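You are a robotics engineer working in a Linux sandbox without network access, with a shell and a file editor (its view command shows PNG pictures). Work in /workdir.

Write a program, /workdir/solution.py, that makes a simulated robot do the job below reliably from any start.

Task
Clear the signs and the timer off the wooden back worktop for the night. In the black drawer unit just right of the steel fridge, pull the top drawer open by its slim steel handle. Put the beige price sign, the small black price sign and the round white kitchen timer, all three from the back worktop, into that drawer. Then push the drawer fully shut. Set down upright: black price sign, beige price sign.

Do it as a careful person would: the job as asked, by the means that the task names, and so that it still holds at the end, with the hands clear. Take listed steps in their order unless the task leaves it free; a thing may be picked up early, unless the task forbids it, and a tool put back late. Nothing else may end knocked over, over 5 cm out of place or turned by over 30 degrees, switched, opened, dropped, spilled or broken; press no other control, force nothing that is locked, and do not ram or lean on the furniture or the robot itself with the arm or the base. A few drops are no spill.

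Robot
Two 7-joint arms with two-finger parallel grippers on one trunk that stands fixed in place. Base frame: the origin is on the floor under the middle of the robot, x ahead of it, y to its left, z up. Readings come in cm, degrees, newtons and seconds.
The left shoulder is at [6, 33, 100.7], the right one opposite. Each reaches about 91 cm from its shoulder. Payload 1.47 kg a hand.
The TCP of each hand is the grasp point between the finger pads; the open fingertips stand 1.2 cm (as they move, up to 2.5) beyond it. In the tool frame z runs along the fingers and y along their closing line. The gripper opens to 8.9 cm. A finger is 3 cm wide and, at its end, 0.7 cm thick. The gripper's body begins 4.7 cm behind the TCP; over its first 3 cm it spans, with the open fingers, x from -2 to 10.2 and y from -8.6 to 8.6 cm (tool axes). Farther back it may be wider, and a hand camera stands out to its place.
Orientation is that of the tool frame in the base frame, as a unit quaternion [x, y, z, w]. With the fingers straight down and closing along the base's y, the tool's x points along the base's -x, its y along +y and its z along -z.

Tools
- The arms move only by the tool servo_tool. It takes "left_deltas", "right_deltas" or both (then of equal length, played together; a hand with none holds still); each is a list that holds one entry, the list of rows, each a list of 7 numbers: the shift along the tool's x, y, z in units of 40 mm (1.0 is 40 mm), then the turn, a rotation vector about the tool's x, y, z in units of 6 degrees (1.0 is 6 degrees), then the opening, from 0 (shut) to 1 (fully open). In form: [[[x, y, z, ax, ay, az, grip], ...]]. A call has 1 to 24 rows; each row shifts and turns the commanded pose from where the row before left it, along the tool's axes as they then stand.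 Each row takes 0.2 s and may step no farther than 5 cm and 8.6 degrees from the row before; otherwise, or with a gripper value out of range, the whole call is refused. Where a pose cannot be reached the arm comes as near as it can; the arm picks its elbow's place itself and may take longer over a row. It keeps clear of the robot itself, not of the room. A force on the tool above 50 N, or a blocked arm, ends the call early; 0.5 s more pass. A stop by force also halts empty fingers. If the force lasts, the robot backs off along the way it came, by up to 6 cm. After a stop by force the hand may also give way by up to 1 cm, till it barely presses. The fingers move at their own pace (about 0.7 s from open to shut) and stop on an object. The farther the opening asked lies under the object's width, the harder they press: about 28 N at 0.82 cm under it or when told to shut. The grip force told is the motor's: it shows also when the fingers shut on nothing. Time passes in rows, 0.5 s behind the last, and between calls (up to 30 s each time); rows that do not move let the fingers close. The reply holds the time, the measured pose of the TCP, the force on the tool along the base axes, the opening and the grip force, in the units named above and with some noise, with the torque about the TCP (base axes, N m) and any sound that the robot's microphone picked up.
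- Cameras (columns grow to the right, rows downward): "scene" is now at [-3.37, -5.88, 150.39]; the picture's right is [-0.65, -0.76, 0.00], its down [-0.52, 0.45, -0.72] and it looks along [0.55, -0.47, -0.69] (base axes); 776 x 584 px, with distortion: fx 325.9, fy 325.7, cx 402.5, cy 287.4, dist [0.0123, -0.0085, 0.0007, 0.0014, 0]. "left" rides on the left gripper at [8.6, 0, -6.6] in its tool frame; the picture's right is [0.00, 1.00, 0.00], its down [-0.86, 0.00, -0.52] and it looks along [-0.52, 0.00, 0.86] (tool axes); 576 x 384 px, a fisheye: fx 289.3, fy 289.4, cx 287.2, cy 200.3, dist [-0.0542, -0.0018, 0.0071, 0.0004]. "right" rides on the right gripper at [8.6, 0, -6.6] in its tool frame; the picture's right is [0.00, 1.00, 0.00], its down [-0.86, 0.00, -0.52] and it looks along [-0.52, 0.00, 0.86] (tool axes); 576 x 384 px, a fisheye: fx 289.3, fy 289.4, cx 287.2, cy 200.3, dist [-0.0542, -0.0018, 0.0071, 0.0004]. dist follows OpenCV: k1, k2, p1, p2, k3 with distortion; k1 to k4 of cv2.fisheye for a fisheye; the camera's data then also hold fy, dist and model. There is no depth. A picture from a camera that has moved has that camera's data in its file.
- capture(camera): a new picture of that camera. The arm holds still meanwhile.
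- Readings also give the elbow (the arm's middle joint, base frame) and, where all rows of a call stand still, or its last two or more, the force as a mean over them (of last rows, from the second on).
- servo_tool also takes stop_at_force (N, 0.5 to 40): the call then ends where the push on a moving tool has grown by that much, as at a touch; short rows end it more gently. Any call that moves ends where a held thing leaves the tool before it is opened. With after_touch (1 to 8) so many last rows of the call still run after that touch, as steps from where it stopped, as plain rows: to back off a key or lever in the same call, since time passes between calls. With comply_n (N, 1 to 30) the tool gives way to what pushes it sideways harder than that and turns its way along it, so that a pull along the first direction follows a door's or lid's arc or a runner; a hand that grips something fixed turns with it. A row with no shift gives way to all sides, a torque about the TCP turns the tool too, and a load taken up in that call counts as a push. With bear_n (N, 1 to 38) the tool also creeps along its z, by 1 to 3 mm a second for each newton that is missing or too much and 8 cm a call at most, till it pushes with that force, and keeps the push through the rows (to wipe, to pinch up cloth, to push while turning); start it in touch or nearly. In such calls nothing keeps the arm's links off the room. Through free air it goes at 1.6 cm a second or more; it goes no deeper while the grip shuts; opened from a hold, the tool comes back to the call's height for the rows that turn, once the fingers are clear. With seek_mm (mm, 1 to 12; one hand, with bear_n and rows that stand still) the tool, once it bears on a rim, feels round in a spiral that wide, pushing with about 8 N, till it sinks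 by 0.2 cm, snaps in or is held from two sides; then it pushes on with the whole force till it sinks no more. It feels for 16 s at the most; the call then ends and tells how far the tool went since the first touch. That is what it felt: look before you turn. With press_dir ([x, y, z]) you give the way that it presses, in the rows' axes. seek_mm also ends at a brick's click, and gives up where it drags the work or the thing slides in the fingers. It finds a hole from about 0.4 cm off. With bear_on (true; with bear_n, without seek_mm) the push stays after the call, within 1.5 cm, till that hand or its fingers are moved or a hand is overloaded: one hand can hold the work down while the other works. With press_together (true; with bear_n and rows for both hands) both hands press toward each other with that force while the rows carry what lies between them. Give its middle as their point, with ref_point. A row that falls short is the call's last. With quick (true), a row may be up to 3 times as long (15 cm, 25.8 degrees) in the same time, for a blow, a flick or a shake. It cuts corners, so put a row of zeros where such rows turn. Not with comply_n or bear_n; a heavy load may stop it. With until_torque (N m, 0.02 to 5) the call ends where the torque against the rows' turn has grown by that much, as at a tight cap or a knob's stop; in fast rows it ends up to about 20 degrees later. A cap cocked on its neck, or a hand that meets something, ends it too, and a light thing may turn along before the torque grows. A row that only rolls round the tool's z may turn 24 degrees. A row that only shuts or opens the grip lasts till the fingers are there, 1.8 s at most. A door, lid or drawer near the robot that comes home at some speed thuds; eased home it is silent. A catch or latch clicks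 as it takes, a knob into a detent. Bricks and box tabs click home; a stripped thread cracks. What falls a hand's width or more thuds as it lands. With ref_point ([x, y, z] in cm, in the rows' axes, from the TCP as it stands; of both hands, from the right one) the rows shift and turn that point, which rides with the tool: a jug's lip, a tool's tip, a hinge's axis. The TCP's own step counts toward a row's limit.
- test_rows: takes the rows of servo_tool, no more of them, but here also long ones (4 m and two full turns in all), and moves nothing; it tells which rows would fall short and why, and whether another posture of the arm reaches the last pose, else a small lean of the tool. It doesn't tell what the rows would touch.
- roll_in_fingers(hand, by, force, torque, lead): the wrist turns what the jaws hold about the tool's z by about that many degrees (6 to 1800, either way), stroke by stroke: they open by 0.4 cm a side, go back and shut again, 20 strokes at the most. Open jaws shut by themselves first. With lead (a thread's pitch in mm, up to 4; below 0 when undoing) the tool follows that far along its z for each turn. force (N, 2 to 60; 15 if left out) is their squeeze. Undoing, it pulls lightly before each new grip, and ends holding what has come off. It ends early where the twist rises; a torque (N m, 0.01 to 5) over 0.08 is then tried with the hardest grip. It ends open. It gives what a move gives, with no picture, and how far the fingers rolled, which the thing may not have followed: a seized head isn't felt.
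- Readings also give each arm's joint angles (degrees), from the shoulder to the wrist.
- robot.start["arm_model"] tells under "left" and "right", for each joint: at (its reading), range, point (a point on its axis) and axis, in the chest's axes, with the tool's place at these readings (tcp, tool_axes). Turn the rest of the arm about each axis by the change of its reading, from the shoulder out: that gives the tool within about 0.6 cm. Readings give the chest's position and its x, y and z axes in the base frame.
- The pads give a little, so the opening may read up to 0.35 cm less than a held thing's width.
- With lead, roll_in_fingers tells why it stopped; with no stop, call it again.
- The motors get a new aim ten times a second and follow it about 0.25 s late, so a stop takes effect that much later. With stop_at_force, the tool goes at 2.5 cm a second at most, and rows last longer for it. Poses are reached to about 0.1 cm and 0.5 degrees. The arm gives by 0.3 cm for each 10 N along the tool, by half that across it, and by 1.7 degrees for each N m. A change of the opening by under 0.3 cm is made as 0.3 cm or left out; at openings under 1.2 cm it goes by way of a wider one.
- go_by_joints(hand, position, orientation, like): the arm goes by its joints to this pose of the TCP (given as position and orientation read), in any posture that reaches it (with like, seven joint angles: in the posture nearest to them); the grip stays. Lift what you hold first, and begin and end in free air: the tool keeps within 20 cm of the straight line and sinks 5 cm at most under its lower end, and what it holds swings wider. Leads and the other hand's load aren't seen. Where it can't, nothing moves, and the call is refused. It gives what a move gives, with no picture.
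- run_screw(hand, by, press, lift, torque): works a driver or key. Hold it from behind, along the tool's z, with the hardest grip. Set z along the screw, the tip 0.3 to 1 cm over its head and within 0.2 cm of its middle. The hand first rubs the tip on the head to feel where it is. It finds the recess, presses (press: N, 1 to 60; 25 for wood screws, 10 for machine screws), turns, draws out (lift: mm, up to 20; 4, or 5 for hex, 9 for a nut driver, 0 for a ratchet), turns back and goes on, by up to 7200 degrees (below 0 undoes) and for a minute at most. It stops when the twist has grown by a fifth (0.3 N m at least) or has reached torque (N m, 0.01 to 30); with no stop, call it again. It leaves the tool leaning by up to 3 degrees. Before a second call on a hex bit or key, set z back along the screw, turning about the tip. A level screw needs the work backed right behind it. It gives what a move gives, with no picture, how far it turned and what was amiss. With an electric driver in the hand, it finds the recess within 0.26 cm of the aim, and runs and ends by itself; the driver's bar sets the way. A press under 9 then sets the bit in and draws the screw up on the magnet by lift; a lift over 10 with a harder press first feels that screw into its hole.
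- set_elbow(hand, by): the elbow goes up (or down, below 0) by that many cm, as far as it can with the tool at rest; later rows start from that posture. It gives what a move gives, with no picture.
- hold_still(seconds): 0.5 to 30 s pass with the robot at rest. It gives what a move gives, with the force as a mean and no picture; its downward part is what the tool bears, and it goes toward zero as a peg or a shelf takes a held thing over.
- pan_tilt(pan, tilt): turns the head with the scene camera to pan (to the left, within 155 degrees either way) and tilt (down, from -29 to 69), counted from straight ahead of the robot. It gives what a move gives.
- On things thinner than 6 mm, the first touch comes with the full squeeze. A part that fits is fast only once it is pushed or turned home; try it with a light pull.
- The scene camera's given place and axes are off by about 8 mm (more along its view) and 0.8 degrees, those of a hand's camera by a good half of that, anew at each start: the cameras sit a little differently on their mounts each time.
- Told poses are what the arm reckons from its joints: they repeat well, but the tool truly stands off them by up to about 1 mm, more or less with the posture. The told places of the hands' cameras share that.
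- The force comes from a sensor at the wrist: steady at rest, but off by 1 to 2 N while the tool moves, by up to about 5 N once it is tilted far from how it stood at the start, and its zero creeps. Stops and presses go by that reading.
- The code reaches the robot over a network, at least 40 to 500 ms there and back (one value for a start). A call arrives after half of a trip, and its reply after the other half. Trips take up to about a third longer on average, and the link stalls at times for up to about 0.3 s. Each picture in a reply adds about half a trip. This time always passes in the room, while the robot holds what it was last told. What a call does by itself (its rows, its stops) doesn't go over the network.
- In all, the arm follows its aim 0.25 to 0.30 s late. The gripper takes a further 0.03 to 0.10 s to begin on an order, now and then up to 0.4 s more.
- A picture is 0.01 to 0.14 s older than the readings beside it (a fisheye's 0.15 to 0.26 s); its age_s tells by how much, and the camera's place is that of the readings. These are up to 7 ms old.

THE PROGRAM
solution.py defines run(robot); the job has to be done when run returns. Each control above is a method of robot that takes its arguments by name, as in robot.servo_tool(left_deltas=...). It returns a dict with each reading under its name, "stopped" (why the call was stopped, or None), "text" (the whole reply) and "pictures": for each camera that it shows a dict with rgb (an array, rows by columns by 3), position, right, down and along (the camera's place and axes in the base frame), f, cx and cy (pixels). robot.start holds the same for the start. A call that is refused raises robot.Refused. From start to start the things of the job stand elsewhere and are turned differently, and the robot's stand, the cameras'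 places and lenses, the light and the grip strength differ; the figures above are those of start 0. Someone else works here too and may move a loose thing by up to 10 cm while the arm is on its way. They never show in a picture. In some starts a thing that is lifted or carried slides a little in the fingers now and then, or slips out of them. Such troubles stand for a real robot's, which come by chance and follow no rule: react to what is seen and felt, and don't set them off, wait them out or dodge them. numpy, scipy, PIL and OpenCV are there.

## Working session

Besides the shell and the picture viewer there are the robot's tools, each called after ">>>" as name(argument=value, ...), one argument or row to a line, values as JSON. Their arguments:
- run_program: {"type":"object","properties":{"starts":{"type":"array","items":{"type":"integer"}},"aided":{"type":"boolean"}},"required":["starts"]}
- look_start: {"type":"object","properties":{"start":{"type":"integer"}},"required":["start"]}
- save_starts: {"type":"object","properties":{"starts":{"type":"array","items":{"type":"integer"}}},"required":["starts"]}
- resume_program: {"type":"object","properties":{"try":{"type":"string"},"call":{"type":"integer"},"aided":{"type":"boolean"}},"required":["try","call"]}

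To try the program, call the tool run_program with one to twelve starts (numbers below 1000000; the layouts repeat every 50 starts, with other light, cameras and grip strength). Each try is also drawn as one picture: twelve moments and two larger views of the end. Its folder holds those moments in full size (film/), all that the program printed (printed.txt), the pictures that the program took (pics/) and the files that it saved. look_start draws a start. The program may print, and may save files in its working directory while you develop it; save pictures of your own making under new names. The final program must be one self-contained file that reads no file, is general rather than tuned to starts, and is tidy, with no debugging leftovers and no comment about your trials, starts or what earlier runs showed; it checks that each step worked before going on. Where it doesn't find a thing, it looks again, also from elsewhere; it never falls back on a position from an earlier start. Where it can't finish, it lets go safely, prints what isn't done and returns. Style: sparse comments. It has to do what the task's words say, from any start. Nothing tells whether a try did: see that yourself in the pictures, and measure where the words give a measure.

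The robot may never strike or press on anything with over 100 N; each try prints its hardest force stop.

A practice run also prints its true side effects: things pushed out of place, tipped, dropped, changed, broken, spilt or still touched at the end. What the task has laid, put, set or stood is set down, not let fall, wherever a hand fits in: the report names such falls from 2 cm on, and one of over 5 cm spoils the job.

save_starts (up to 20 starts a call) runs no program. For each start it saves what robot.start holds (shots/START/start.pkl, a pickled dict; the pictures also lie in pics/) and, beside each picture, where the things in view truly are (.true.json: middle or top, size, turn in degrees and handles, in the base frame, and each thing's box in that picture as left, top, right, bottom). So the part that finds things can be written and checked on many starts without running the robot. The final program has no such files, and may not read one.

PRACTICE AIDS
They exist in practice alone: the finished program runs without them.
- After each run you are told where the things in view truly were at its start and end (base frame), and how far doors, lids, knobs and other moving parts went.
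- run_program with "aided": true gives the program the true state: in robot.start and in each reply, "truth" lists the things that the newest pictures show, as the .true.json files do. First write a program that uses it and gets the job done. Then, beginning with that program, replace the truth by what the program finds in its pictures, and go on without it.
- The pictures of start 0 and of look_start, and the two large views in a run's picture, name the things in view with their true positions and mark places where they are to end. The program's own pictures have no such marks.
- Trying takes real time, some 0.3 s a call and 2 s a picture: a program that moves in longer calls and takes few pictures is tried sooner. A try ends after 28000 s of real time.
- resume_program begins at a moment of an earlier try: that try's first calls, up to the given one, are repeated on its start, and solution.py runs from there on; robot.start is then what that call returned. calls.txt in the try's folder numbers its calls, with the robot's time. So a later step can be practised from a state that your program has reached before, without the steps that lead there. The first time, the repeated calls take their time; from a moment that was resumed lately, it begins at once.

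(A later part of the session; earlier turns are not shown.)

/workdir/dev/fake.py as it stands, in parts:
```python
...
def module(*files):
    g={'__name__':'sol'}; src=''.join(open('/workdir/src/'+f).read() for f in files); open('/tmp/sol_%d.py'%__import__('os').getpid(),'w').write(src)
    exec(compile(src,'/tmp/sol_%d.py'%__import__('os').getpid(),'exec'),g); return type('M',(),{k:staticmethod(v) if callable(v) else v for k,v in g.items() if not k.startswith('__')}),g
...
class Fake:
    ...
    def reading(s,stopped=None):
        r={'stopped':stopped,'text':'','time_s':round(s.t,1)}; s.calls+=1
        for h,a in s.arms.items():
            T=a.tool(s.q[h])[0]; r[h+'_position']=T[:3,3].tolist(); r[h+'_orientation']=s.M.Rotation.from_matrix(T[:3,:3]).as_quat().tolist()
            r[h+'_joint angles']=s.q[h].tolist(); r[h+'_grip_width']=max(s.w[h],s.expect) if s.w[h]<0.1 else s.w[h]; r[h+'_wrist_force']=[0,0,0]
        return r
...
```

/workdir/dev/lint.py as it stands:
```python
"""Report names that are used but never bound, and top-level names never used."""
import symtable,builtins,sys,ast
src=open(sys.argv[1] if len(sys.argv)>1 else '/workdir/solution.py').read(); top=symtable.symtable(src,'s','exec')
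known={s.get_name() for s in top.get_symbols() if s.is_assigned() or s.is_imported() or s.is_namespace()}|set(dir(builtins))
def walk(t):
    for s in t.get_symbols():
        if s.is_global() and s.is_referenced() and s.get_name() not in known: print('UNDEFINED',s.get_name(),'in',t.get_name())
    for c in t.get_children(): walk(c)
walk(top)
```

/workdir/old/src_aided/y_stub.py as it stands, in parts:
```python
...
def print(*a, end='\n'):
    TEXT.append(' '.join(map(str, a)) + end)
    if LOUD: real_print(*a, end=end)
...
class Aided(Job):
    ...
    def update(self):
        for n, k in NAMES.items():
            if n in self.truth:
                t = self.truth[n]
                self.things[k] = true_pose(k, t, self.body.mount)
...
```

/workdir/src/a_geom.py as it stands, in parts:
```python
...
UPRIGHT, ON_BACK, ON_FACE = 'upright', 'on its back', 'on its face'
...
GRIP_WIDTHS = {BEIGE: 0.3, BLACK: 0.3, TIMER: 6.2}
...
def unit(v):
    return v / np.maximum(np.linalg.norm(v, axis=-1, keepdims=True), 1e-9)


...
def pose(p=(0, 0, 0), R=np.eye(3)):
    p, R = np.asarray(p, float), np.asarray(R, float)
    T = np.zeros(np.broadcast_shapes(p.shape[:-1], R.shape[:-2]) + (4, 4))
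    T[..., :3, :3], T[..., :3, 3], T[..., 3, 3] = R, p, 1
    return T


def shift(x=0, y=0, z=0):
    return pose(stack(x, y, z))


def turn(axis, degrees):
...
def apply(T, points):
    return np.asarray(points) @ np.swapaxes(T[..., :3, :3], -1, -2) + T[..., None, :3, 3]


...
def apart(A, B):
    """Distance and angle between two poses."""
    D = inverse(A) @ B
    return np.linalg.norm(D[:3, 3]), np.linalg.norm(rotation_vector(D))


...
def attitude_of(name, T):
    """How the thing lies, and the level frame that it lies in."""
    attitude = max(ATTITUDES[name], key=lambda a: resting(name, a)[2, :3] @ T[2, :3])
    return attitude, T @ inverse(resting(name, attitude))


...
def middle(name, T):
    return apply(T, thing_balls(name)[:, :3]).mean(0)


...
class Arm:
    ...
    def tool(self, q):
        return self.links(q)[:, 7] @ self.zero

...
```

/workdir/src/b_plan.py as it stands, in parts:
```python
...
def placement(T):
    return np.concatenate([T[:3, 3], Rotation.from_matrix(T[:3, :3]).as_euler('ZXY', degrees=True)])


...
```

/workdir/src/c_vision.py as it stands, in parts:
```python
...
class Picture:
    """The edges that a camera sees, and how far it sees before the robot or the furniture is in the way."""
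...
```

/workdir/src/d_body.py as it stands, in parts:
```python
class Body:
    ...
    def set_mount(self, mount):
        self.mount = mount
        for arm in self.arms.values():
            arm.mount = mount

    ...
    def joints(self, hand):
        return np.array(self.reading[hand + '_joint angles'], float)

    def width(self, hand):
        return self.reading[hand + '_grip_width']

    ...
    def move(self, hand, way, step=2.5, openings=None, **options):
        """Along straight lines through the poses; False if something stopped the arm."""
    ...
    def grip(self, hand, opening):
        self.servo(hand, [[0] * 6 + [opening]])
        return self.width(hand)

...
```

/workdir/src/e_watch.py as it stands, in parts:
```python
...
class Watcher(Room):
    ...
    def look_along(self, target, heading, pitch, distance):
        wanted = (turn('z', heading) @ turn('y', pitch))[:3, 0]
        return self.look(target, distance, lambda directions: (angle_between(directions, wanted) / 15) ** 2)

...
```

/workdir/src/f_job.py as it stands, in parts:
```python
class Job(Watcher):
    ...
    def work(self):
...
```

```bash
cd /workdir; cat > src/y_debug.py <<'E'


import pickle, time, traceback
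np.set_printoptions(precision=1, suppress=True, linewidth=220)
LOG, TEXT, LOUD, KEEP = [], [], False, True
def log(*a):
    TEXT.append(' '.join('%.2f' % x if isinstance(x, (float, np.floating)) else str(x) for x in a) + '\n')
    if LOUD: print(TEXT[-1], end='')
def after(cls, name):
    def deco(f):
        old = getattr(cls, name)
        def new(self, *a, **k):
            t = time.process_time()
            try: r = old(self, *a, **k)
            except Exception as e:
                if not getattr(e, 'told', 0): log('RAISED', name, repr(e), '' if isinstance(e, Failure) else traceback.format_exc()); e.told = 1
                raise
            self.cpu = time.process_time() - t
            f(self, r, *a, **k); return r
        setattr(cls, name, new)
    return deco
def where(name, T):
    att, F = attitude_of(name, T); return '%s %s' % (placement(F)[:4], '' if att == UPRIGHT else att)
@after(Body, 'servo')
def _(s, r, hand, rows, **o):
    if not r: log('STOP', hand, s.reading['time_s'], s.tool(hand)[:3, 3], list(o), s.reading['stopped'][:110])
@after(Body, 'swing')
def _(s, r, hand, a, b):
    if not r: log('SWING', hand, s.reading['time_s'], a.round(), b.round(), s.joints(hand).round(), s.reading['stopped'])
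@after(Body, 'travel')
def _(s, r, hand, goal, solids):
    if not r: log('NO WAY', hand, s.joints(hand).round(), goal.round())
@after(Body, 'arrived')
def _(s, r, hand, T):
    if not r: log('SHORT', hand, *apart(s.tool(hand), T))
@after(Body, 'set_mount')
def _(s, r, mount): log('mount', placement(mount)[[0, 1, 3]])
@after(Body, 'press')
def _(s, r, hand, d, force, *a): log('  press', float(r), s.tool(hand)[:3, 3], s.width(hand))
_init = Picture.__init__
def init(self, data, mount): _init(self, data, mount); self.data = data
Picture.__init__ = init
@after(Watcher, 'picture')
def _(s, r, camera, data=None):
    if KEEP:
        d = dict(r.data); d['png'] = cv2.imencode('.jpg', d.pop('rgb'), [cv2.IMWRITE_JPEG_QUALITY, 97])[1]; r.number = len(LOG)
        LOG.append(dict(cam=camera, pic=d, camera=r.camera, mount=s.body.mount, things=dict(s.things), out=s.out, depth=r.depth.astype(np.float16), t=s.body.reading['time_s']))
@after(Watcher, 'look')
def _(s, r, target, distance, wish):
    if not r: log('NO VIEW', np.array(target))
@after(Watcher, 'sight')
def _(s, r, name, pictures, *a):
    log(' sight', name, [getattr(p, 'number', 0) for p in pictures], where(name, r[0][1]), [round(v) for v, _ in r])
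@after(Watcher, 'confirm')
def _(s, r, name):
    if not r: log('UNCONFIRMED', name)
@after(Watcher, 'measure_drawer')
def _(s, r, *a): log('drawer', float(s.out), 'pic', len(LOG) - 1, 't', s.body.reading['time_s'])
@after(Job, 'stroke')
def _(s, r, hand, *a): log('stroke', hand, float(s.out), s.body.width(hand))
@after(Watcher, 'strays')
def _(s, r, p, name):
    if r: log('STRAYS', r, getattr(p, 'number', 0))
@after(Watcher, 'undisturbed')
def _(s, r, name, hand):
    if not r: log('ALARM', name, len(LOG) - 1)
@after(Job, 'plan')
def _(s, r, name, detour):
    if r is None: return log('NO PLAN', name, detour)
    g, c = r
    log('plan', name, g.hand, g.cost, g.opening, 'pitch', np.degrees(np.arcsin(-g.way[-1][2, 2])).round(), (placement(g.seat) - placement(s.things[name]) + 180)[3:5] % 360 - 180, c.cost, placement(c.end)[:4], 'cpu %.0f' % s.cpu)
@after(Job, 'pick')
def _(s, r, name, g): log('picked' if r else 'NOT PICKED', name, s.body.width(g.hand), 't', s.body.reading['time_s'])
@after(Job, 'carry')
def _(s, r, name, g, way): log('carried' if s.body.opening[g.hand] else 'LOST', name, where(name, s.things[name]))
@after(Job, 'tip')
def _(s, r, name, t): log('TIP', name, r, t.hand, t.cost, where(name, s.things[name]))
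@after(Job, 'drag')
def _(s, r, name, t): log('DRAG', name, t.hand, t.cost, where(name, s.things[name]))
_run = run
def run(robot):
    try: _run(robot)
    finally:
        log('cpu', time.process_time())
        if KEEP: open('notes.txt', 'w').write(''.join(TEXT)); pickle.dump(LOG, open('log.pkl', 'wb'))
E
cat > dev/offline.py <<'E'
from fake import *
M,g=module('a_geom.py','b_plan.py','c_vision.py','d_body.py','e_watch.py','f_job.py','y_debug.py')
NAMES={'beige price sign':M.BEIGE,'price sign':M.BLACK,'kitchen timer':M.TIMER,'mug':M.MUG,'milk jug':M.JUG}
OFF={M.BEIGE:(0,-1.85),M.BLACK:(0,-1.15),M.TIMER:(0,0),M.MUG:(-1.9,0),M.JUG:(-1.9,0)}
def true_pose(name,t,mount):
    c=M.apply(mount,[t['centre']])[0]; return M.pose((c[0],c[1],91))@M.turn('z',t['yaw']+M.placement(mount)[3])@M.shift(*OFF[name])
class Pic(g['Picture']):
    def __init__(s,cam): s.mount=np.eye(4); s.camera=cam
    def without(s,*a): return s
faces=[]
class Off(g['Job']):
    def picture(s,camera,data=None): return Pic(s.body.tool(camera)@M.HAND_CAMERA)
    def find_counter(s):
        s.body.set_mount(s.body.robot.mount); s.true={k:true_pose(k,s.body.robot.th[n],s.body.mount) for n,k in NAMES.items() if n in s.body.robot.th}; s.true.update(s.extra)
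    def measure_drawer(s,p=()):
        if p: s.out=3.
        else: s.look_along((-s.out,0,80.5),0,55,30); s.out*=s.out>1.5
    def sight(s,name,pictures,att,*a):
        T=s.things.get(name,s.true.get(name))
        if a and name in M.STANDS: faces.append(abs(M.unit(pictures[-1].camera[:3,3]-M.middle(name,T))@(T@M.turn('x',-14))[:3,1]))
        if T is None: print('  no truth',name); T=M.shift(50,30,91)
        return [(999,T)]
    def strays(s,*a): return set()
    def undisturbed(s,name,hand): s.body.robot.expect=M.GRIP_WIDTHS[name]; return True
    def slide(s,goal): s.body.robot.expect=1.17; super().slide(goal)
    def set_down(s,hand,opening,zero): s.body.move(hand,M.shift(z=-(3 if s.body.tool(hand)[2,3]<90 else 2.2))@s.body.tool(hand)); s.body.grip(hand,opening)
g['fit_counter']=lambda *a:(np.eye(4),1); g['KEEP']=False
if __name__=='__main__':
  for i in map(int,sys.argv[1:]):
    r=Fake(M,i); j=Off(r); j.extra={}; t=time.time(); print('start',i); g['TEXT'].clear(); faces.clear()
    try: j.work()
    except M.Failure as e: print('  FAILURE',e)
    for l in g['TEXT']:
        if l[:2].isupper() or l.startswith('plan'): print(' ',l[:170],end='\n'*(len(l)>170))
    print('  done',round(time.time()-t),'s; sim',round(r.t),'calls',r.calls,'short',getattr(r,'short',0),'face',np.sort(faces)[:3].round(2).tolist(),flush=True)
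E
export OMP_NUM_THREADS=1 OPENBLAS_NUM_THREADS=1; python3 dev/offline.py 3 9
```

```text
start 3
  plan timer right 2.56 8.90 pitch 60.00 [0. 0.] 3.84 [ -9.5  -2.5  76.8 -90. ] cpu 1
  plan beige sign right 0.50 4.60 pitch 78.00 [0. 0.] 0.30 [-11.5  12.5  76.8 150. ] cpu 2
  plan black sign right 1.43 4.60 pitch 74.00 [0. 0.] 1.32 [-13.5 -15.   76.8  15. ] cpu 1
  plan timer right 2.53 8.90 pitch 60.00 [0. 0.] 1.64 [ -9.5  -5.   76.8 165. ] cpu 1
  done 15 s; sim 270 calls 146 short 0 face [0.42, 0.48, 0.52]
start 9
  no truth mug
  no truth jug
  plan timer right 1.31 8.90 pitch 90.00 [0. 0.] 0.80 [-10.1  12.5  76.8 -30. ] cpu 1
  plan beige sign right 1.47 4.60 pitch 62.00 [0. 0.] 1.14 [-12.1 -10.   76.8 -75. ] cpu 1
  plan black sign right 7.67 6.80 pitch 48.00 [ 0. 36.] 2.30 [-12.1   2.5  76.8  45. ] cpu 7
  plan timer right 1.31 8.90 pitch 90.00 [0. 0.] 0.81 [-10.1  12.5  76.8 -30. ] cpu 1
  done 22 s; sim 254 calls 139 short 0 face [0.49, 0.49, 0.51]
```

```bash
cd /workdir; ls; ls src dev old; wc -l src/*.py solution.py; cat dev/build.sh; ls runs | tail -5
```

```text
__pycache__
dev
old
pics
runs
shots
solution.py
src
start0
tab.py
dev:
__pycache__
all.sh
base.py
build.sh
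caps.txt
carve.pkl
carve.py
carve2.py
data.py
fake.py
fing.py
lines.py
lint.py
mont.py
offfall.py
offline.py
ov.py
prof.py
sheet.py
t1.py
t2.py
t3.py
t4.py
t5.py
t6.py
tc.py
tcol.py
td.py
te.py
tl.py
tl2.py
tl2.sh
tl3.py
tn.py
tnear.py
truth.py
ts.py
tv.py
tw.py
viz.py

old:
src_aided
x_exp.py
x_top.py
y_stub.py

src:
a_geom.py
b_plan.py
c_vision.py
d_body.py
e_watch.py
f_job.py
y_debug.py
   428 src/a_geom.py
   336 src/b_plan.py
   255 src/c_vision.py
   114 src/d_body.py
   226 src/e_watch.py
   225 src/f_job.py
    85 src/y_debug.py
  1584 solution.py
  3253 total
#!/bin/bash
cd /workdir/src; cat "$@" > /workdir/solution.py; python3 -m py_compile /workdir/solution.py && wc -l /workdir/solution.py
python3 /workdir/dev/lint.py
022_start66
022_start72
022_start78
023_start66
024_start66
```

```bash
cd /workdir; cat src/a_geom.py src/b_plan.py
```

```text
"""Put the two price signs and the kitchen timer into the top drawer and shut it.

Lengths are in cm, angles in degrees, poses are 4x4 matrices (often in batches).
The work is done in the counter's frame, which is found in the pictures: its origin
is on the floor under the worktop's front edge, level with the middle of the drawer
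unit; x points to the wall, y to the left, z up.
"""
import copy
from collections import namedtuple

import cv2
import numpy as np
from scipy.spatial import cKDTree
from scipy.spatial.transform import Rotation

HANDS = ('left', 'right')
OTHER = {'left': 'right', 'right': 'left'}
TIMER, BLACK, BEIGE, MUG, JUG = 'timer', 'black sign', 'beige sign', 'mug', 'jug'
WORKTOP, DRAWER_FLOOR, HANDLE_HEIGHT = 91.0, 76.8, 80.5
OPEN = 8.9
FINGERTIP = 2.47
BELOW = np.array([0, 0, -1.0])
# Clear L-shaped stands: width, length of the leaning plate, depth of the foot, lean.
STANDS = {BEIGE: (12.0, 8.25, 4.0, 12.0), BLACK: (7.8, 5.9, 2.55, 16.0)}
UPRIGHT, ON_BACK, ON_FACE = 'upright', 'on its back', 'on its face'
ATTITUDES = {BEIGE: (UPRIGHT, ON_BACK, ON_FACE), BLACK: (UPRIGHT, ON_BACK, ON_FACE), TIMER: (UPRIGHT, ON_BACK),
             MUG: (UPRIGHT,), JUG: (UPRIGHT,)}
TIMER_RADIUS, TIMER_HEIGHT = 3.1, 6.3
GRIP_WIDTHS = {BEIGE: 0.3, BLACK: 0.3, TIMER: 6.2}
OPENINGS = {BEIGE: (3.0, 4.6, 6.8, OPEN), BLACK: (3.0, 4.6, 6.8, OPEN), TIMER: (OPEN,)}
RELEASES = {BEIGE: 3.6, BLACK: 3.6, TIMER: 8.4}
HANDLE_OPENING = 3.4
# Twists and rocks that a pinch may give a sign, and the least that such a plan costs.
PINCH_KINDS = [((0,), (0,), 0), ((-30, -15, 0, 15, 30), (-24, -12, 0, 12, 24), 5),
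               ((-45, -30, -15, 0, 15, 30, 45), (-48, -36, 36, 46, 56, 64), 9)]

# Furniture, as x, y and z ranges.
WORKTOP_SLAB = (0, 60, -77, 250, 87.5, WORKTOP)
CLUTTER = (0, 42, -38, 41, WORKTOP, 101.5)
FURNITURE = [
    (4, 60, -77, 250, 0, 87.5),         # cabinets
    (0, 60, -77, 250, 87.5, 88.5),      # worktop's overhang
    (-1, 4, -11, 11, 0, 68),            # lower drawer handles
    (-1, 4, 24.5, 250, 0, 87.5),        # fridge
    (-1, 4, -77, -62, 0, 87.5),         # cupboard handle
    (5.5, 60, -74, -38, 91, 103),       # oven base
    (1, 60, -74, -37.5, 103, 166),      # oven
    (-4, 1, -73, -38, 132.5, 136.5),    # oven handle
    (4, 60, 41, 130, 91, 147),          # espresso machine
    (-4, 4, 58, 130, 104, 135),         # its levers
    (34, 60, 24, 41, 91, 126),          # milk carton and grinder
    (41.3, 49, -17.2, -6.8, 91, 106),   # sugar
    (41, 60, -29, 15, 114, 146),        # shelf and vase
    (58, 70, -77, 250, 91, 220),        # wall
    (0, 60, -77, 52, 164, 220),         # hood
    (-200, 60, -200, -110, 0, 200),     # display case
    (-200, -112, -200, 250, 0, 200),    # front counter
]
# The robot's plate, mast and head, in its base frame.
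PLATE = (-13, 17.5, -46, 46, 66, 74.5)
MAST = [(-13.5, -6.5, -3.5, 3.5, 74, 146), (-16, 2, -9, 9, 141, 160)]

# Capsules round the right arm at zero angles, from the shoulder: link, two ends, radius.
ARM_CAPSULES = [
    (0, (0, 0, -22), (0, 0, -12), 6.0), (1, (0, -4, 0), (0, 4, 0), 5.4), (1, (0, -1, -7), (0, -1, -7), 5.2),
    (2, (0, 8, 0), (0, 7, 9), 5.2), (2, (0, 2, 11), (0, 0, 20), 5.0),
    (3, (2, 1, 24), (5.2, 3, 29.3), 4.9), (3, (5.2, -2.5, 29.3), (5.2, -2.5, 29.3), 4.9),
    (4, (5.2, -7.5, 29.3), (-2.5, -6.5, 37), 4.6), (4, (-2.5, -1, 39), (-2.5, 0, 49), 4.9),
    (5, (-2.5, -3, 53), (-2.5, -6.3, 57), 3.5), (5, (-2.5, -6.3, 60), (-2.5, -6, 63.5), 4.0),
    (6, (-2.5, -2, 63.5), (-2.5, 2.5, 63.5), 4.3), (6, (-6, 1, 64), (-6.5, 0, 67.5), 4.4),
    (6, (-10.1, 0, 63), (-10.1, 0, 69), 4.3),
]
# Balls round the gripper's body and camera, in the tool frame: x, y, z, radius.
PALM_BALLS = [(x, y, -6.5, 2.3) for x in (-0.7, 0.7) for y in (-3.2, 0, 3.2)] + [
    (0, -2.2, -9.5, 3.3), (0, 2.2, -9.5, 3.3), (0, -1.4, -13, 3.8), (0, 1.4, -13, 3.8), (0, 0, -17, 4.1),
    (0, -4.8, -16.4, 1.2), (0, 4.8, -16.4, 1.2), (-4.2, 0, -10, 2.5), (6, 0, -10.6, 1.3), (9, 0, -8.2, 2.4)]
# Balls along a finger: x, y outward from the pad, z from the tip, radius.
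FINGER_BALLS = [(x, r, z, r) for z, r in ((-0.4, 0.4), (-1.3, 0.55)) for x in (-1.1, 0, 1.1)] + [
    (x, r, z, r) for z, r in ((-2.4, 0.7), (-3.5, 0.8)) for x in (-0.8, 0.8)] + [
    (0, 1.5, -4.9, 1.3), (0, 2.6, -5.6, 1.4)]
FINGER_MARGIN, PALM_MARGIN, ARM_MARGIN = 0.3, 0.7, 1.6
JOINT_LOW = np.array([-170, -85, -150, 27, -168, -82, -170.0])
JOINT_HIGH = np.array([170, 110, 150, 160, 168, 150, 170.0])
JOINT_LEVER = np.radians([70, 70, 40, 50, 25, 27, 12])


class Failure(Exception):
    pass


def unit(v):
    return v / np.maximum(np.linalg.norm(v, axis=-1, keepdims=True), 1e-9)


def angle_between(directions, other):
    return np.degrees(np.arccos(np.clip(directions @ other, -1, 1)))


def grid(*axes):
    return [a.ravel() for a in np.meshgrid(*axes, indexing='ij')]


def stack(*parts):
    return np.stack(np.broadcast_arrays(*parts), -1).astype(float)


def pose(p=(0, 0, 0), R=np.eye(3)):
    p, R = np.asarray(p, float), np.asarray(R, float)
    T = np.zeros(np.broadcast_shapes(p.shape[:-1], R.shape[:-2]) + (4, 4))
    T[..., :3, :3], T[..., :3, 3], T[..., 3, 3] = R, p, 1
    return T


def shift(x=0, y=0, z=0):
    return pose(stack(x, y, z))


def turn(axis, degrees):
    i = 'xyz'.index(axis)
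    j, k = (i + 1) % 3, (i + 2) % 3
    a = np.radians(degrees)
    T = pose(np.zeros(np.shape(a) + (3,)))
    T[..., j, j] = T[..., k, k] = np.cos(a)
    T[..., k, j], T[..., j, k] = np.sin(a), -np.sin(a)
    return T


def level(rows, z=0):
    """Poses from rows of x, y and yaw."""
    rows = np.asarray(rows, float)
    return shift(rows[..., 0], rows[..., 1], z) @ turn('z', rows[..., 2])


def inverse(T):
    R = np.swapaxes(T[..., :3, :3], -1, -2)
    return pose(-(R @ T[..., :3, 3:])[..., 0], R)


def apply(T, points):
    return np.asarray(points) @ np.swapaxes(T[..., :3, :3], -1, -2) + T[..., None, :3, 3]


def rotation_vector(T):
    return Rotation.from_matrix(T[..., :3, :3]).as_rotvec(degrees=True)


def apart(A, B):
    """Distance and angle between two poses."""
    D = inverse(A) @ B
    return np.linalg.norm(D[:3, 3]), np.linalg.norm(rotation_vector(D))


DOWN = turn('y', 180)
HAND_CAMERA = pose((8.6, 0, -6.6)) @ turn('y', -31.1) @ turn('z', 90)


class Solid:
    """A box, grown by `rim` in its own x and y; a cylinder is a grown line."""

    def __init__(self, ranges, frame=np.eye(4), rim=0.0):
        low, high = np.reshape(ranges, (3, 2)).T
        self.frame = frame @ pose((low + high) / 2)
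        self.half, self.rim = (high - low) / 2, rim
        reach = np.abs(self.frame[:3, :3]) @ (self.half + (rim, rim, 0))
        self.low, self.high = self.frame[:3, 3] - reach, self.frame[:3, 3] + reach

    def distance(self, points):
        d = np.abs((points - self.frame[:3, 3]) @ self.frame[:3, :3]) - self.half
        side = np.hypot(np.maximum(d[..., 0], 0), np.maximum(d[..., 1], 0)) - self.rim
        side += np.minimum(np.maximum(d[..., 0], d[..., 1]), 0)
        outside = np.hypot(np.maximum(side, 0), np.maximum(d[..., 2], 0))
        return outside + np.minimum(np.maximum(side, d[..., 2]), 0)


def gaps(centres, radii, solids, enough=3.0):
    """For each set of balls, its distance from each solid."""
    gap = np.full((len(centres), len(solids) + 1), enough)
    if len(centres):
        low = centres.min(0) - radii[:, None] - enough
        high = centres.max(0) + radii[:, None] + enough
        for i, solid in enumerate(solids):
            near = np.all((low < solid.high) & (high > solid.low), 1)
            if near.any():
                gap[:, i] = np.minimum((solid.distance(centres[:, near]) - radii[near]).min(1), enough)
    return gap


def drawer_solids(out):
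    frame = shift(-out)
    return [Solid(r, frame) for r in [
        (4, 5.8, -24, 24, 69, 87.5), (5.8, 6.9, -21.2, 21.2, 74, 84.4),
        (5.8, 50, 20, 21.2, 74, 84.4), (5.8, 50, -21.2, -20, 74, 84.4),
        (-0.6, 0.6, -10, 10, 79.9, 81.1), (0, 4, 7.5, 8.5, 80, 81), (0, 4, -8.5, -7.5, 80, 81)]]


def supports(out):
    return [Solid(WORKTOP_SLAB), Solid((5.8, 50, -21, 21, 74, DRAWER_FLOOR), shift(-out))]


def in_drawer(T):
    return bool(T[2, 3] < WORKTOP - 5)


def thing_solids(name, T):
    """A sign's frame is at the middle of its plate's lower edge, y to the back."""
    if name in STANDS:
        width, length, depth, lean = STANDS[name]
        return [Solid((-width / 2, width / 2, -0.25, 0.25, 0, length), T @ turn('x', -lean)),
                Solid((-width / 2, width / 2, 0, depth, 0, 0.3), T)]
    if name == TIMER:
        return [Solid((0, 0, 0, 0, 0, TIMER_HEIGHT), T, TIMER_RADIUS)]
    return [Solid((0, 0, 0, 0, 0, 10), T, 4.2), Solid((0, 7, 0, 0, 1, 9.5), T, 1.2)]


def resting(name, attitude):
    """A thing's pose in a level frame; a fallen sign has the edge that it tips over on the frame's x axis."""
    if attitude == UPRIGHT:
        return np.eye(4)
    if name == TIMER:
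        return shift(0, TIMER_HEIGHT / 2, TIMER_RADIUS) @ turn('x', 90)
    _, length, depth, lean = STANDS[name]
    if attitude == ON_FACE:
        return turn('z', 180) @ turn('x', 90 + lean)
    top = apply(turn('x', -lean), [(0, 0, length)])[0]
    return turn('x', -90 - np.degrees(np.arctan2(depth - top[1], top[2]))) @ shift(y=-depth)


def attitude_of(name, T):
    """How the thing lies, and the level frame that it lies in."""
    attitude = max(ATTITUDES[name], key=lambda a: resting(name, a)[2, :3] @ T[2, :3])
    return attitude, T @ inverse(resting(name, attitude))


def thing_balls(name):
    if name not in STANDS:
        angle, z = grid(np.radians(np.arange(0, 360, 30)), (0.6, 3.1, 5.7))
        return stack(2.55 * np.cos(angle), 2.55 * np.sin(angle), z, 0.6)
    width, length, depth, lean = STANDS[name]
    across = np.linspace(0.3 - width / 2, width / 2 - 0.3, 7)
    x, z = grid(across, np.linspace(0.3, length - 0.3, 4))
    points = np.vstack([apply(turn('x', -lean), stack(x, 0, z)), stack(across, depth - 0.3, 0.3)])
    return np.column_stack([points, np.full(len(points), 0.3)])


def middle(name, T):
    return apply(T, thing_balls(name)[:, :3]).mean(0)


def turned_round(name, T):
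    """A sign that lies on its face looks the same end for end."""
    centre = apply(T @ turn('x', -STANDS[name][3]), [(0, 0, STANDS[name][1] / 2)])[0]
    return pose(centre) @ turn('z', 180) @ pose(-centre) @ T


def gripper_balls(width):
    """Balls round the gripper at this opening, their radii with the margin to keep."""
    tip = 1.2 + np.sqrt(5.5 ** 2 - (width / 2 - 0.85) ** 2) - 4.16
    finger = np.array(FINGER_BALLS) + (0, width / 2, tip, FINGER_MARGIN)
    knuckle = (0, 4.0 + 3.1 * width / OPEN, -4.4 - 2.2 * width / OPEN, 1.4 + FINGER_MARGIN)
    side = np.vstack([finger, knuckle])
    return np.vstack([side, side * (1, -1, 1, 1), np.array(PALM_BALLS) + (0, 0, 0, PALM_MARGIN)])


def ball_clearance(balls, poses, solids):
    flat = poses.reshape(-1, 4, 4)
    return gaps(apply(flat, balls[:, :3]), balls[:, 3], solids).min(1).reshape(poses.shape[:-2])


class Arm:
    def __init__(self, start, hand):
        model = start['arm_model'][hand]
        chest = pose(start['chest position'], np.transpose(start['chest axes']))
        axes = unit(np.array(model['axis']) @ chest[:3, :3].T)
        points = apply(chest, model['point'])
        tool = chest @ pose(model['tcp'], Rotation.from_matrix(np.transpose(model['tool_axes'])).as_matrix())
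        for i in reversed(range(7)):
            R = Rotation.from_rotvec(-model['at'][i] * axes[i], degrees=True).as_matrix()
            back = pose(points[i] - R @ points[i], R)
            axes[i + 1:], points[i + 1:], tool = axes[i + 1:] @ R.T, apply(back, points[i + 1:]), back @ tool
        self.axes, self.points, self.zero = axes, points, tool
        self.cross = np.cross(np.eye(3), axes[:, None])
        self.mount = np.eye(4)
        mirror = (1, -1 if hand == 'left' else 1, 1)
        balls = [(link, *(points[0] + p * mirror), radius) for link, a, b, radius in ARM_CAPSULES
                 for p in np.linspace(a, b, 1 + int(np.ceil(np.linalg.norm(np.subtract(a, b)) / 4.6)))]
        self.link, self.shape = np.array(balls)[:, 0].astype(int), np.array(balls)[:, 1:]
        spread = np.random.default_rng(0).normal(size=(60000, 7)) * (60, 35, 35, 45, 55, 50, 130)
        q = spread + (10, 15, 0, 95, 0, 45, 0)
        self.library = q[np.all((q > JOINT_LOW) & (q < JOINT_HIGH), 1)]
        self.index = cKDTree(self.features(self.tool(self.library)))

    @staticmethod
    def features(T):
        return np.concatenate([T[:, :3, 3], 25 * T[:, :3, 2], 14 * T[:, :3, 0]], 1)

    @property
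    def shoulder(self):
        return apply(self.mount, self.points[:1])[0]

    def links(self, q):
        q = np.radians(np.atleast_2d(q))[..., None, None]
        R = np.eye(3) + np.sin(q) * self.cross + (1 - np.cos(q)) * (self.cross @ self.cross)
        joints = pose(self.points - (R @ self.points[..., None])[..., 0], R)
        links = [np.broadcast_to(self.mount, (len(q), 4, 4))]
        for i in range(7):
            links.append(links[-1] @ joints[:, i])
        return np.stack(links, 1)

    def tool(self, q):
        return self.links(q)[:, 7] @ self.zero

    def within_reach(self, T):
        s = apply(inverse(T), self.shoulder[None])[..., 0, :]
        return np.hypot(np.hypot(s[..., 0], s[..., 1]) - 7.6, s[..., 2] + 24.7) < 64.8

    def seeds(self, T, count):
        return self.library[self.index.query(self.features(inverse(self.mount) @ T), count)[1]]

    def solve(self, T, q, steps=25):
        """Damped least squares from q; gives the angles and whether they reach T."""
        q = np.array(q, float)
        error = np.zeros(len(q))
        todo = np.arange(len(q))
        for _ in range(steps):
            if not len(todo):
                break
            links = self.links(q[todo])
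            now = links[:, 7] @ self.zero
            spin = rotation_vector(T[todo] @ np.swapaxes(pose(R=now[:, :3, :3]), 1, 2))
            miss = np.concatenate([T[todo, :3, 3] - now[:, :3, 3], 25 * np.radians(spin)], 1)
            error[todo] = np.linalg.norm(miss, axis=1)
            axes = (links[:, 1:, :3, :3] @ self.axes[..., None])[..., 0]
            points = apply(links[:, 1:], self.points[:, None])[:, :, 0]
            J = np.concatenate([np.cross(axes, now[:, None, :3, 3] - points), 25 * axes], 2)
            damping = (0.3 + 3 * error[todo])[:, None, None] * np.eye(6)
            step = J @ np.linalg.solve(np.swapaxes(J, 1, 2) @ J + damping, miss[..., None])
            q[todo] = np.clip(q[todo] + np.degrees(step[..., 0]), JOINT_LOW - 4, JOINT_HIGH + 4)
            todo = todo[error[todo] > 0.03]
        return q, (error < 0.1) & np.all((q > JOINT_LOW - 3) & (q < JOINT_HIGH + 3), 1)

    def follow(self, ways, q):
        """Joint paths along rows of poses, starting near q, and whether they hold."""
        q, good = self.solve(ways[:, 0], q, 35)
        path = [q]
        for i in range(1, ways.shape[1]):
< truncated lines 346-506 >
... length + 0.3)
    low, high = np.where(between, y, 9).min(-1), np.where(between, y, -9).max(-1)
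    cost[(high < low).any(1)] = np.inf
    return stages, tools @ shift(y=(low + high) / 2), high - low + 0.6, cost


def timer_pinches(T):
    attitude, T = attitude_of(TIMER, T)
    headings = np.arange(0, 360, 10) if attitude == UPRIGHT else np.add(*grid((0, 90, 180, 270), (-12, 0, 12)))
    heading, slant, back, height = grid(headings, np.arange(-70, 71, 10), (0, 0.6, 1.2), (2.3, 2.8, 3.3))
    tools = T @ shift(z=height) @ turn('z', heading) @ turn('y', 180 + slant) @ shift(z=-back)
    cost = (slant / 55) ** 2 + 0.5 * back + 0.5 * np.abs(height - 2.8)
    tools = np.repeat(tools[:, None], 3, 1)
    return np.broadcast_to(T, tools.shape), tools, np.full(tools.shape[:2], 7.0), cost


def grasps(arm, hand, name, pinches, room, bases, others):
    """The pinches that the arm can make, each with its way in from free air."""
    stages, tools, spans, cost = pinches
    if not len(cost):
        return []
    T, walls, solids = stages[0, 0], room + others, room + bases + others
    up = (T @ turn('x', -STANDS[name][3]))[:3, 2] if name in STANDS else np.array([0, 0, 1.0])
    rise, back = np.array([5.5, 5.5, 5.5, 3.7, 1.8, 0]), np.array([5, 2.5, 0, 0, 0, 0])
    ways = np.concatenate([pose(rise[:, None] * up) @ tools[:, :1] @ shift(z=-back), tools[:, -1:]], 1)
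    index = np.nonzero(arm.within_reach(ways).all(1) & np.isfinite(cost))[0]
    hold = inverse(stages[:, -1]) @ tools[:, -1]
    shut = gripper_balls(GRIP_WIDTHS[name])
    palm = ball_clearance(shut[-len(PALM_BALLS):], hold[index], thing_solids(name, np.eye(4))) + 1.0
    gap = np.minimum(ball_clearance(shut, tools[index, -1], solids), palm)
    index, gap = index[gap > 0], gap[gap > 0]
    swept = ball_clearance(thing_balls(name), stages[index, ::2], walls)
    gap = np.minimum(gap, np.where(swept < swept[:, :1] - 0.1, swept, 3).min(1))
    found = []
    for opening in OPENINGS[name]:
        fits = (gap > 0) & (spans[index, 0] < opening) & (spans[index, 0] > opening - 5)
        some, balls = index[fits], gripper_balls(opening)
        around = np.minimum(ball_clearance(balls, ways[some, :-1], walls).min(1),
                            ball_clearance(balls, ways[some, -2], bases) * 3)
        inside = ball_clearance(balls[:-len(PALM_BALLS)], ways[some, :-1], thing_solids(name, T)).min(1)
        total = cost[some] + tightness(np.minimum(gap[fits], around)) + tightness(inside + 0.1) + 0.05 * opening
        best = cheapest(total, 480)
        best = np.concatenate([best[:100], best[100::5]])
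        which, path, strain = postures(arm, ways[some[best], ::-1], opening, solids)
        total = total[best[which]] + strain
        for k in cheapest(total, 300):
            i = some[best[which[k]]]
            found.append(Grasp(hand, ways[i, :-1], path[k, ::-1], opening, tools[i], spans[i],
                               stages[i, -1], hold[i], total[k]))
    return found


def distinct(name, candidates, count):
    def differ(a, b):
        if name == TIMER:
            return np.abs(a.hold[2, :3] - b.hold[2, :3]).max() > 0.1
        return np.abs(a.path[-1] - b.path[-1])[3:].max() > 14

    chosen = []
    for grasp in sorted(candidates, key=lambda g: g.cost):
        if all(grasp.hand != g.hand or differ(grasp, g) for g in chosen):
            chosen.append(grasp)
            if len(chosen) == count:
                break
    return chosen


def drawer_spots(name, out, reserved):
    x, y, yaw = grid(np.arange(9.5 - out, -2, 2.0), np.arange(-15, 16, 2.5), np.arange(-180, 180, 15))
    spots = stack(x, y, DRAWER_FLOOR, yaw, 0, 0)
    crowding = np.clip(1.5 - ball_clearance(thing_balls(name), placed(spots), reserved), 0, 2)
    return spots, 0.05 * (15 - np.abs(y)) + 2 * crowding


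def worktop_spots(name, arms, tried):
    """Places near the front where a thing can be taken afresh from above."""
    x, y, yaw = grid((6.5, 10, 14, 18), np.arange(-27, 34, 4), np.arange(-180, 180, 15))
    costs = []
    for arm in arms.values():
        dx, dy = x - arm.shoulder[0], y - arm.shoulder[1]
        across = np.abs(np.sin(np.arctan2(dy, dx) - np.radians(yaw))) * (name in STANDS)
        costs.append(np.maximum(np.hypot(dx, dy) - 60, 0) * (0.15 + 0.4 * across))
    again = sum(np.maximum(14 - np.hypot(x - T[0, 3], y - T[1, 3]), 0) for T in tried)
    return stack(x, y, WORKTOP, yaw, 0, 0), np.min(costs, 0) + 0.2 * np.maximum(-18 - y, 0) + again


def plan_carry(arm, q, name, seat, hold, spots, room, bases, others):
    """A way that keeps the thing low and over the worktop or the drawer, to one of the spots.

    Ways are rows of the tool's place and the thing's yaw, rock and roll.
    """
    width, release = GRIP_WIDTHS[name], RELEASES[name]
    walls, solids, wrist = room + others, room + bases + others, pose(R=hold[:3, :3])
    thing, shut = thing_balls(name), gripper_balls(width)
    ends, cost = spots
    gap = ball_clearance(thing, placed(ends), walls)
    ends, cost = ends[gap > 1.2], (cost + 0.5 * (3 - gap) ** 2)[gap > 1.2]
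    tool = placed(ends) @ hold
    ends[:, :3] = tool[:, :3, 3]
    floor = ball_clearance(shut, tool, bases)
    gap = ball_clearance(gripper_balls(release), shift(z=np.array([0, 4, 8])) @ tool[:, None], walls).min(1)
    cost = cost + tightness(np.where((floor > -0.2) & arm.within_reach(shift(z=9) @ tool), gap - 0.5, -1))
    start = np.concatenate([(seat @ hold)[:3, 3], placement(seat)[3:]])
    swing = (ends[:, 3] - start[3] + 180) % 360 - 180
    ends, swing = np.tile(ends, (2, 1)), np.concatenate([swing, swing - 360 * np.sign(swing)])
    ends[:, 3] = start[3] + swing
    cost = np.tile(cost, 2) + np.abs(swing) / 150
    best = np.concatenate([cheapest(np.where(np.round(swing / 30) == k, cost, np.inf), 60)[::4] for k in range(-8, 9)])
    if not len(best):
        return None
    ends, cost = ends[best], cost[best]
    direct = placed(sweep([np.tile(start, (len(ends), 1)), ends], [9])) @ wrist
    path, good = arm.follow(direct, np.tile(q, (len(ends), 1)))
    cost[good] += path_cost(arm, path[good, -1:], release, solids)
    best = cheapest(np.where(good, cost, np.inf), 30)[::3]
    if not len(best):
        return None

    pick, height, retreat, early, lane = grid(best, (0, 5.5, 10), (0, 8), (0, 0.6), (0, 1))
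    ends, cost = ends[pick], cost[pick] + 0.25 * height + 0.03 * retreat
    first = np.tile(start, (len(pick), 1))
    lifted = first + (0, 0, 1.6, 0, 0, 0)
    raised, above = lifted.copy(), ends.copy()
    raised[:, :2] -= retreat[:, None] * (seat @ hold)[:2, 2]
    raised[:, 2] = above[:, 2] = max(WORKTOP + hold[2, 3], start[2]) + 2.2 + height
    via = raised + early[:, None] * (above - raised)
    via[:, 0] = np.minimum(raised[:, 0], np.maximum(ends[:, 0], 4))
    via[:, 1] = np.where(lane, ends[:, 1], np.clip(raised[:, 1], -15, 15))
    keys = [first, lifted, raised, via, above, ends]
    fine = placed(sweep(keys, (1, 8, 22, 18, 10))) @ wrist
    gap = np.minimum(ball_clearance(thing, fine @ inverse(hold), walls), ball_clearance(shut, fine, walls))
    gap += np.maximum(1.2 - gap[:, :1], 0) * np.clip(1.5 - np.arange(gap.shape[1]) / 16, 0, 1)
    under = ball_clearance(thing, fine[:, 1:-4] @ inverse(hold), bases).min(1)
    cost = cost + tightness(np.where(under > 0.3, gap.min(1) - 0.6, -1))
    for best in np.split(cheapest(cost, len(cost)), [20, 70]):
        if len(best):
            ways = placed(sweep([key[best] for key in keys], (1, 3, 8, 8, 4))) @ wrist
            path, good = arm.follow(ways, np.tile(q, (len(best), 1)))
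            total = np.where(good, cost[best], np.inf)
            total[good] += path_cost(arm, path[good], width, solids)
            for k in cheapest(total, 1):
                return Carry(ways[k], ways[k, -1] @ inverse(hold), total[k])
    return None


def plan_stroke(arms, start, goal, rooms):
    """The hold on the handle that takes the drawer farthest from `start` toward `goal`."""
    pitch, swing, side, flip = grid((15, 25, 35, 45, 55, 62), np.arange(-45, 46, 15), (-4, 0, 4), (0, 180))
    hold = shift(0, side, HANDLE_HEIGHT) @ turn('y', 90 + pitch) @ turn('z', 90) @ turn('y', swing) @ turn('z', flip)
    hold = hold @ shift(z=-0.3)
    cost = ((pitch - 48) / 22) ** 2 + (swing / 40) ** 2 + 0.05 * np.abs(side)
    balls, retreat = gripper_balls(HANDLE_OPENING), shift(z=-np.array([7.0, 3.5, 0]))
    front = ball_clearance(balls, hold[:, None] @ retreat, drawer_solids(0)[:4]).min(1)
    for end in np.linspace(goal, start, 7)[:-1]:
        outs = np.linspace(start, end, 8)
        ways = np.concatenate([shift(-start) @ hold[:, None] @ retreat[:-1], shift(-outs) @ hold[:, None],
                               shift(-end) @ hold[:, None] @ retreat[1::-1]], 1)
        found = []
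        for hand, arm in arms.items():
            solids = rooms[hand] + supports(0)
            tight = cost + tightness(np.minimum(front, ball_clearance(balls, ways, solids).min(1)))
            index = cheapest(tight, 300)
            which, path, strain = postures(arm, ways[index], HANDLE_OPENING, solids, 6)
            for k, out in ((1, start), (5, outs[3]), (9, end)):
                strain += tightness(arm.clearance(path[:, k], HANDLE_OPENING, drawer_solids(out), hand=False))
            total = tight[index[which]] + strain
            found += [(total[k], hand, ways[index[which[k]]], path[k], end) for k in cheapest(total, 5)]
        for _, *stroke in sorted(found, key=lambda f: f[0]):
            yield stroke


def plan_touch(arms, frame, points, leans, overhang, rooms, own=()):
    """The cheapest way to lead the shut fingertips through the points; they reach `overhang` behind them."""
    lean, slant, roll = grid(leans, np.arange(-45, 46, 15), (0, 90, 180, 270))
    half = np.where(roll % 180, 1.5, 0.7)
    tip = shift(y=np.minimum(overhang - half, half - 0.45)) @ turn('x', lean) @ turn('y', 180 + slant) @ turn('z', roll)
    ways = frame @ pose(points) @ (tip @ shift(z=-FINGERTIP))[:, None]
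    balls, found = gripper_balls(0), []
    cost = (slant / 35) ** 2 + ((lean - np.mean(leans)) / np.ptp(leans) * 2) ** 2 + 2 * np.maximum(overhang - 2 * half, 0)
    cost += tightness(ball_clearance(balls, ways[:, -2], own) + 2.0)
    for hand, arm in arms.items():
        total = cost + tightness(ball_clearance(balls, ways, rooms[hand]).min(1))
        best = cheapest(np.where(arm.within_reach(ways).all(1), total, np.inf), 40)
        which, path, strain = postures(arm, ways[best], 0, rooms[hand], 3)
        total = total[best[which]] + strain
        found += [Touch(hand, ways[best[which[k]]], path[k], total[k]) for k in cheapest(total, 1)]
    return min(found, key=lambda touch: touch.cost, default=None)


def crest(name, attitude):
    """The highest edge of a fallen sign, in its level frame."""
    return apply(resting(name, attitude), [(0, STANDS[name][2] * (attitude == ON_FACE), 0)])[0]


def standing(name, attitude, frame):
    """Where a fallen sign comes to stand when it is tipped onto its foot."""
    return frame @ (shift(y=-STANDS[name][2] - 0.5) if attitude == ON_BACK else turn('z', 180))


def plan_righting(arms, name, attitude, frame, rooms):
    """Bearing on the crest of a fallen sign and drawing it away from the plate tips the sign onto its foot."""
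    depth, upright = STANDS[name][2], standing(name, attitude, frame)
    if ball_clearance(thing_balls(name), upright[None], rooms['left'])[0] < 0.8:
        return None
    end = (0, -depth - 0.5, -SINK[attitude] * depth)
    points = crest(name, attitude) + np.array([(0, 0, 9), (0, 0, 2), (0, 0, 0), end, (0, end[1] - 1, 9)])
    if attitude == ON_BACK:
        return plan_touch(arms, frame, points, (-10, 0, 10, 20), 0.9, rooms)
    return plan_touch(arms, frame, points, (-10, 0, 10, 20), 0.6 * depth, rooms, thing_solids(name, upright)[:1])


def plan_shove(arms, name, attitude, frame, rooms, places):
    """A drag that brings a fallen sign to the nearest place with room to right it."""
    moves = places - apply(frame, [(0, 2, 0)])[0] * (1, 1, 0) - (0, 0, frame[2, 3])
    body = resting(name, attitude)
    gap = ball_clearance(thing_balls(name), pose(moves) @ frame @ body, rooms['left'])
    for move in moves[cheapest(np.linalg.norm(moves, axis=1) + 3 * tightness(gap - 1.0), 14)]:
        righting = np.linalg.norm(move) > 1.5 and plan_righting(arms, name, attitude, pose(move) @ frame, rooms)
        if righting and righting.cost < 6:
            move = move @ frame[:3, :3]
            _, length, _, lean = STANDS[name]
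            on_crest = attitude == ON_BACK and move[1] > 0
            point = apply(body @ turn('x', -lean), [(0, 0, 0 if on_crest else 0.4 * length)])[0]
            steps = np.array([0.5 * move + (0, 0, 11), (0, 0, 2.5), (0, 0, 0), move, move + (0, 0, 11)])
            shove = plan_touch(arms, frame, point + steps, np.arange(-45, 46, 15), 0.8, rooms)
            if shove:
                return shove
    return None


def rest_posture(arm, partner, room):
    """A folded posture that leaves the other arm and the head's view free."""
    swing, lean, bend, wrist = grid(np.arange(-90, 91, 15), (-35, -20), (95, 120, 145), (25, 55, 90))
    q = stack(swing, lean, 0, bend, 0, wrist, 0)
    x, y, z = grid((-25, 0, 25), (-25, 0, 25), (85, 105, 125))
    sources = [partner.shoulder, partner.shoulder + (0, 0, 25), apply(arm.mount, [(-3, 0, 150)])[0]]
    busy = np.concatenate([np.linspace(source, stack(x, y, z), 8).reshape(-1, 3) for source in sources])
    distance = cKDTree(busy).query(arm.balls(q, OPEN)[0][:, arm.link.tolist().index(3):])[0]
    gap = arm.clearance(q, OPEN, room)
    cost = np.maximum(32 - distance, 0).mean(1) + 0.5 * np.maximum(25 - distance.min(1), 0) + np.abs(swing) / 25
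    return q[np.argmin(cost + tightness(gap - 1.2))]


def plan_views(arms, target, distance, wish, rooms, now):
    """Hands and postures from which a hand camera looks at the target; `wish` prices the directions to look in."""
    heading, pitch = grid(np.arange(-90, 91, 15), np.arange(25, 80, 10))
    lines = pose(target) @ turn('z', heading) @ turn('y', 90 + pitch)
    k, farther, roll = grid(np.arange(len(lines)), (0, 5, 11), (-40, 0, 40, 180))
    tools = lines[k] @ shift(z=-distance - farther) @ turn('z', roll - 90) @ turn('x', -6) @ inverse(HAND_CAMERA)
    cost, found = wish(lines[:, :3, 2])[k] + (farther / 8) ** 2 + np.abs(roll) / 80, []
    for hand, arm in arms.items():
        gap = ball_clearance(gripper_balls(OPEN), tools, rooms[hand])
        total = np.where(arm.within_reach(tools), cost + tightness(gap - 1.5), np.inf)
        best = cheapest(total, 300)
        best = np.concatenate([best[:50], best[50::5]])
        which, path, strain = postures(arm, tools[best, None], OPEN, rooms[hand], 3)
        total = total[best[which]] + 2 * strain + joint_distance(path[:, 0], now[hand]) / 60
        found += [(total[k], hand, path[k, 0]) for k in cheapest(total, 2)]
    return [view[1:] for view in sorted(found, key=lambda f: f[0])]
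```

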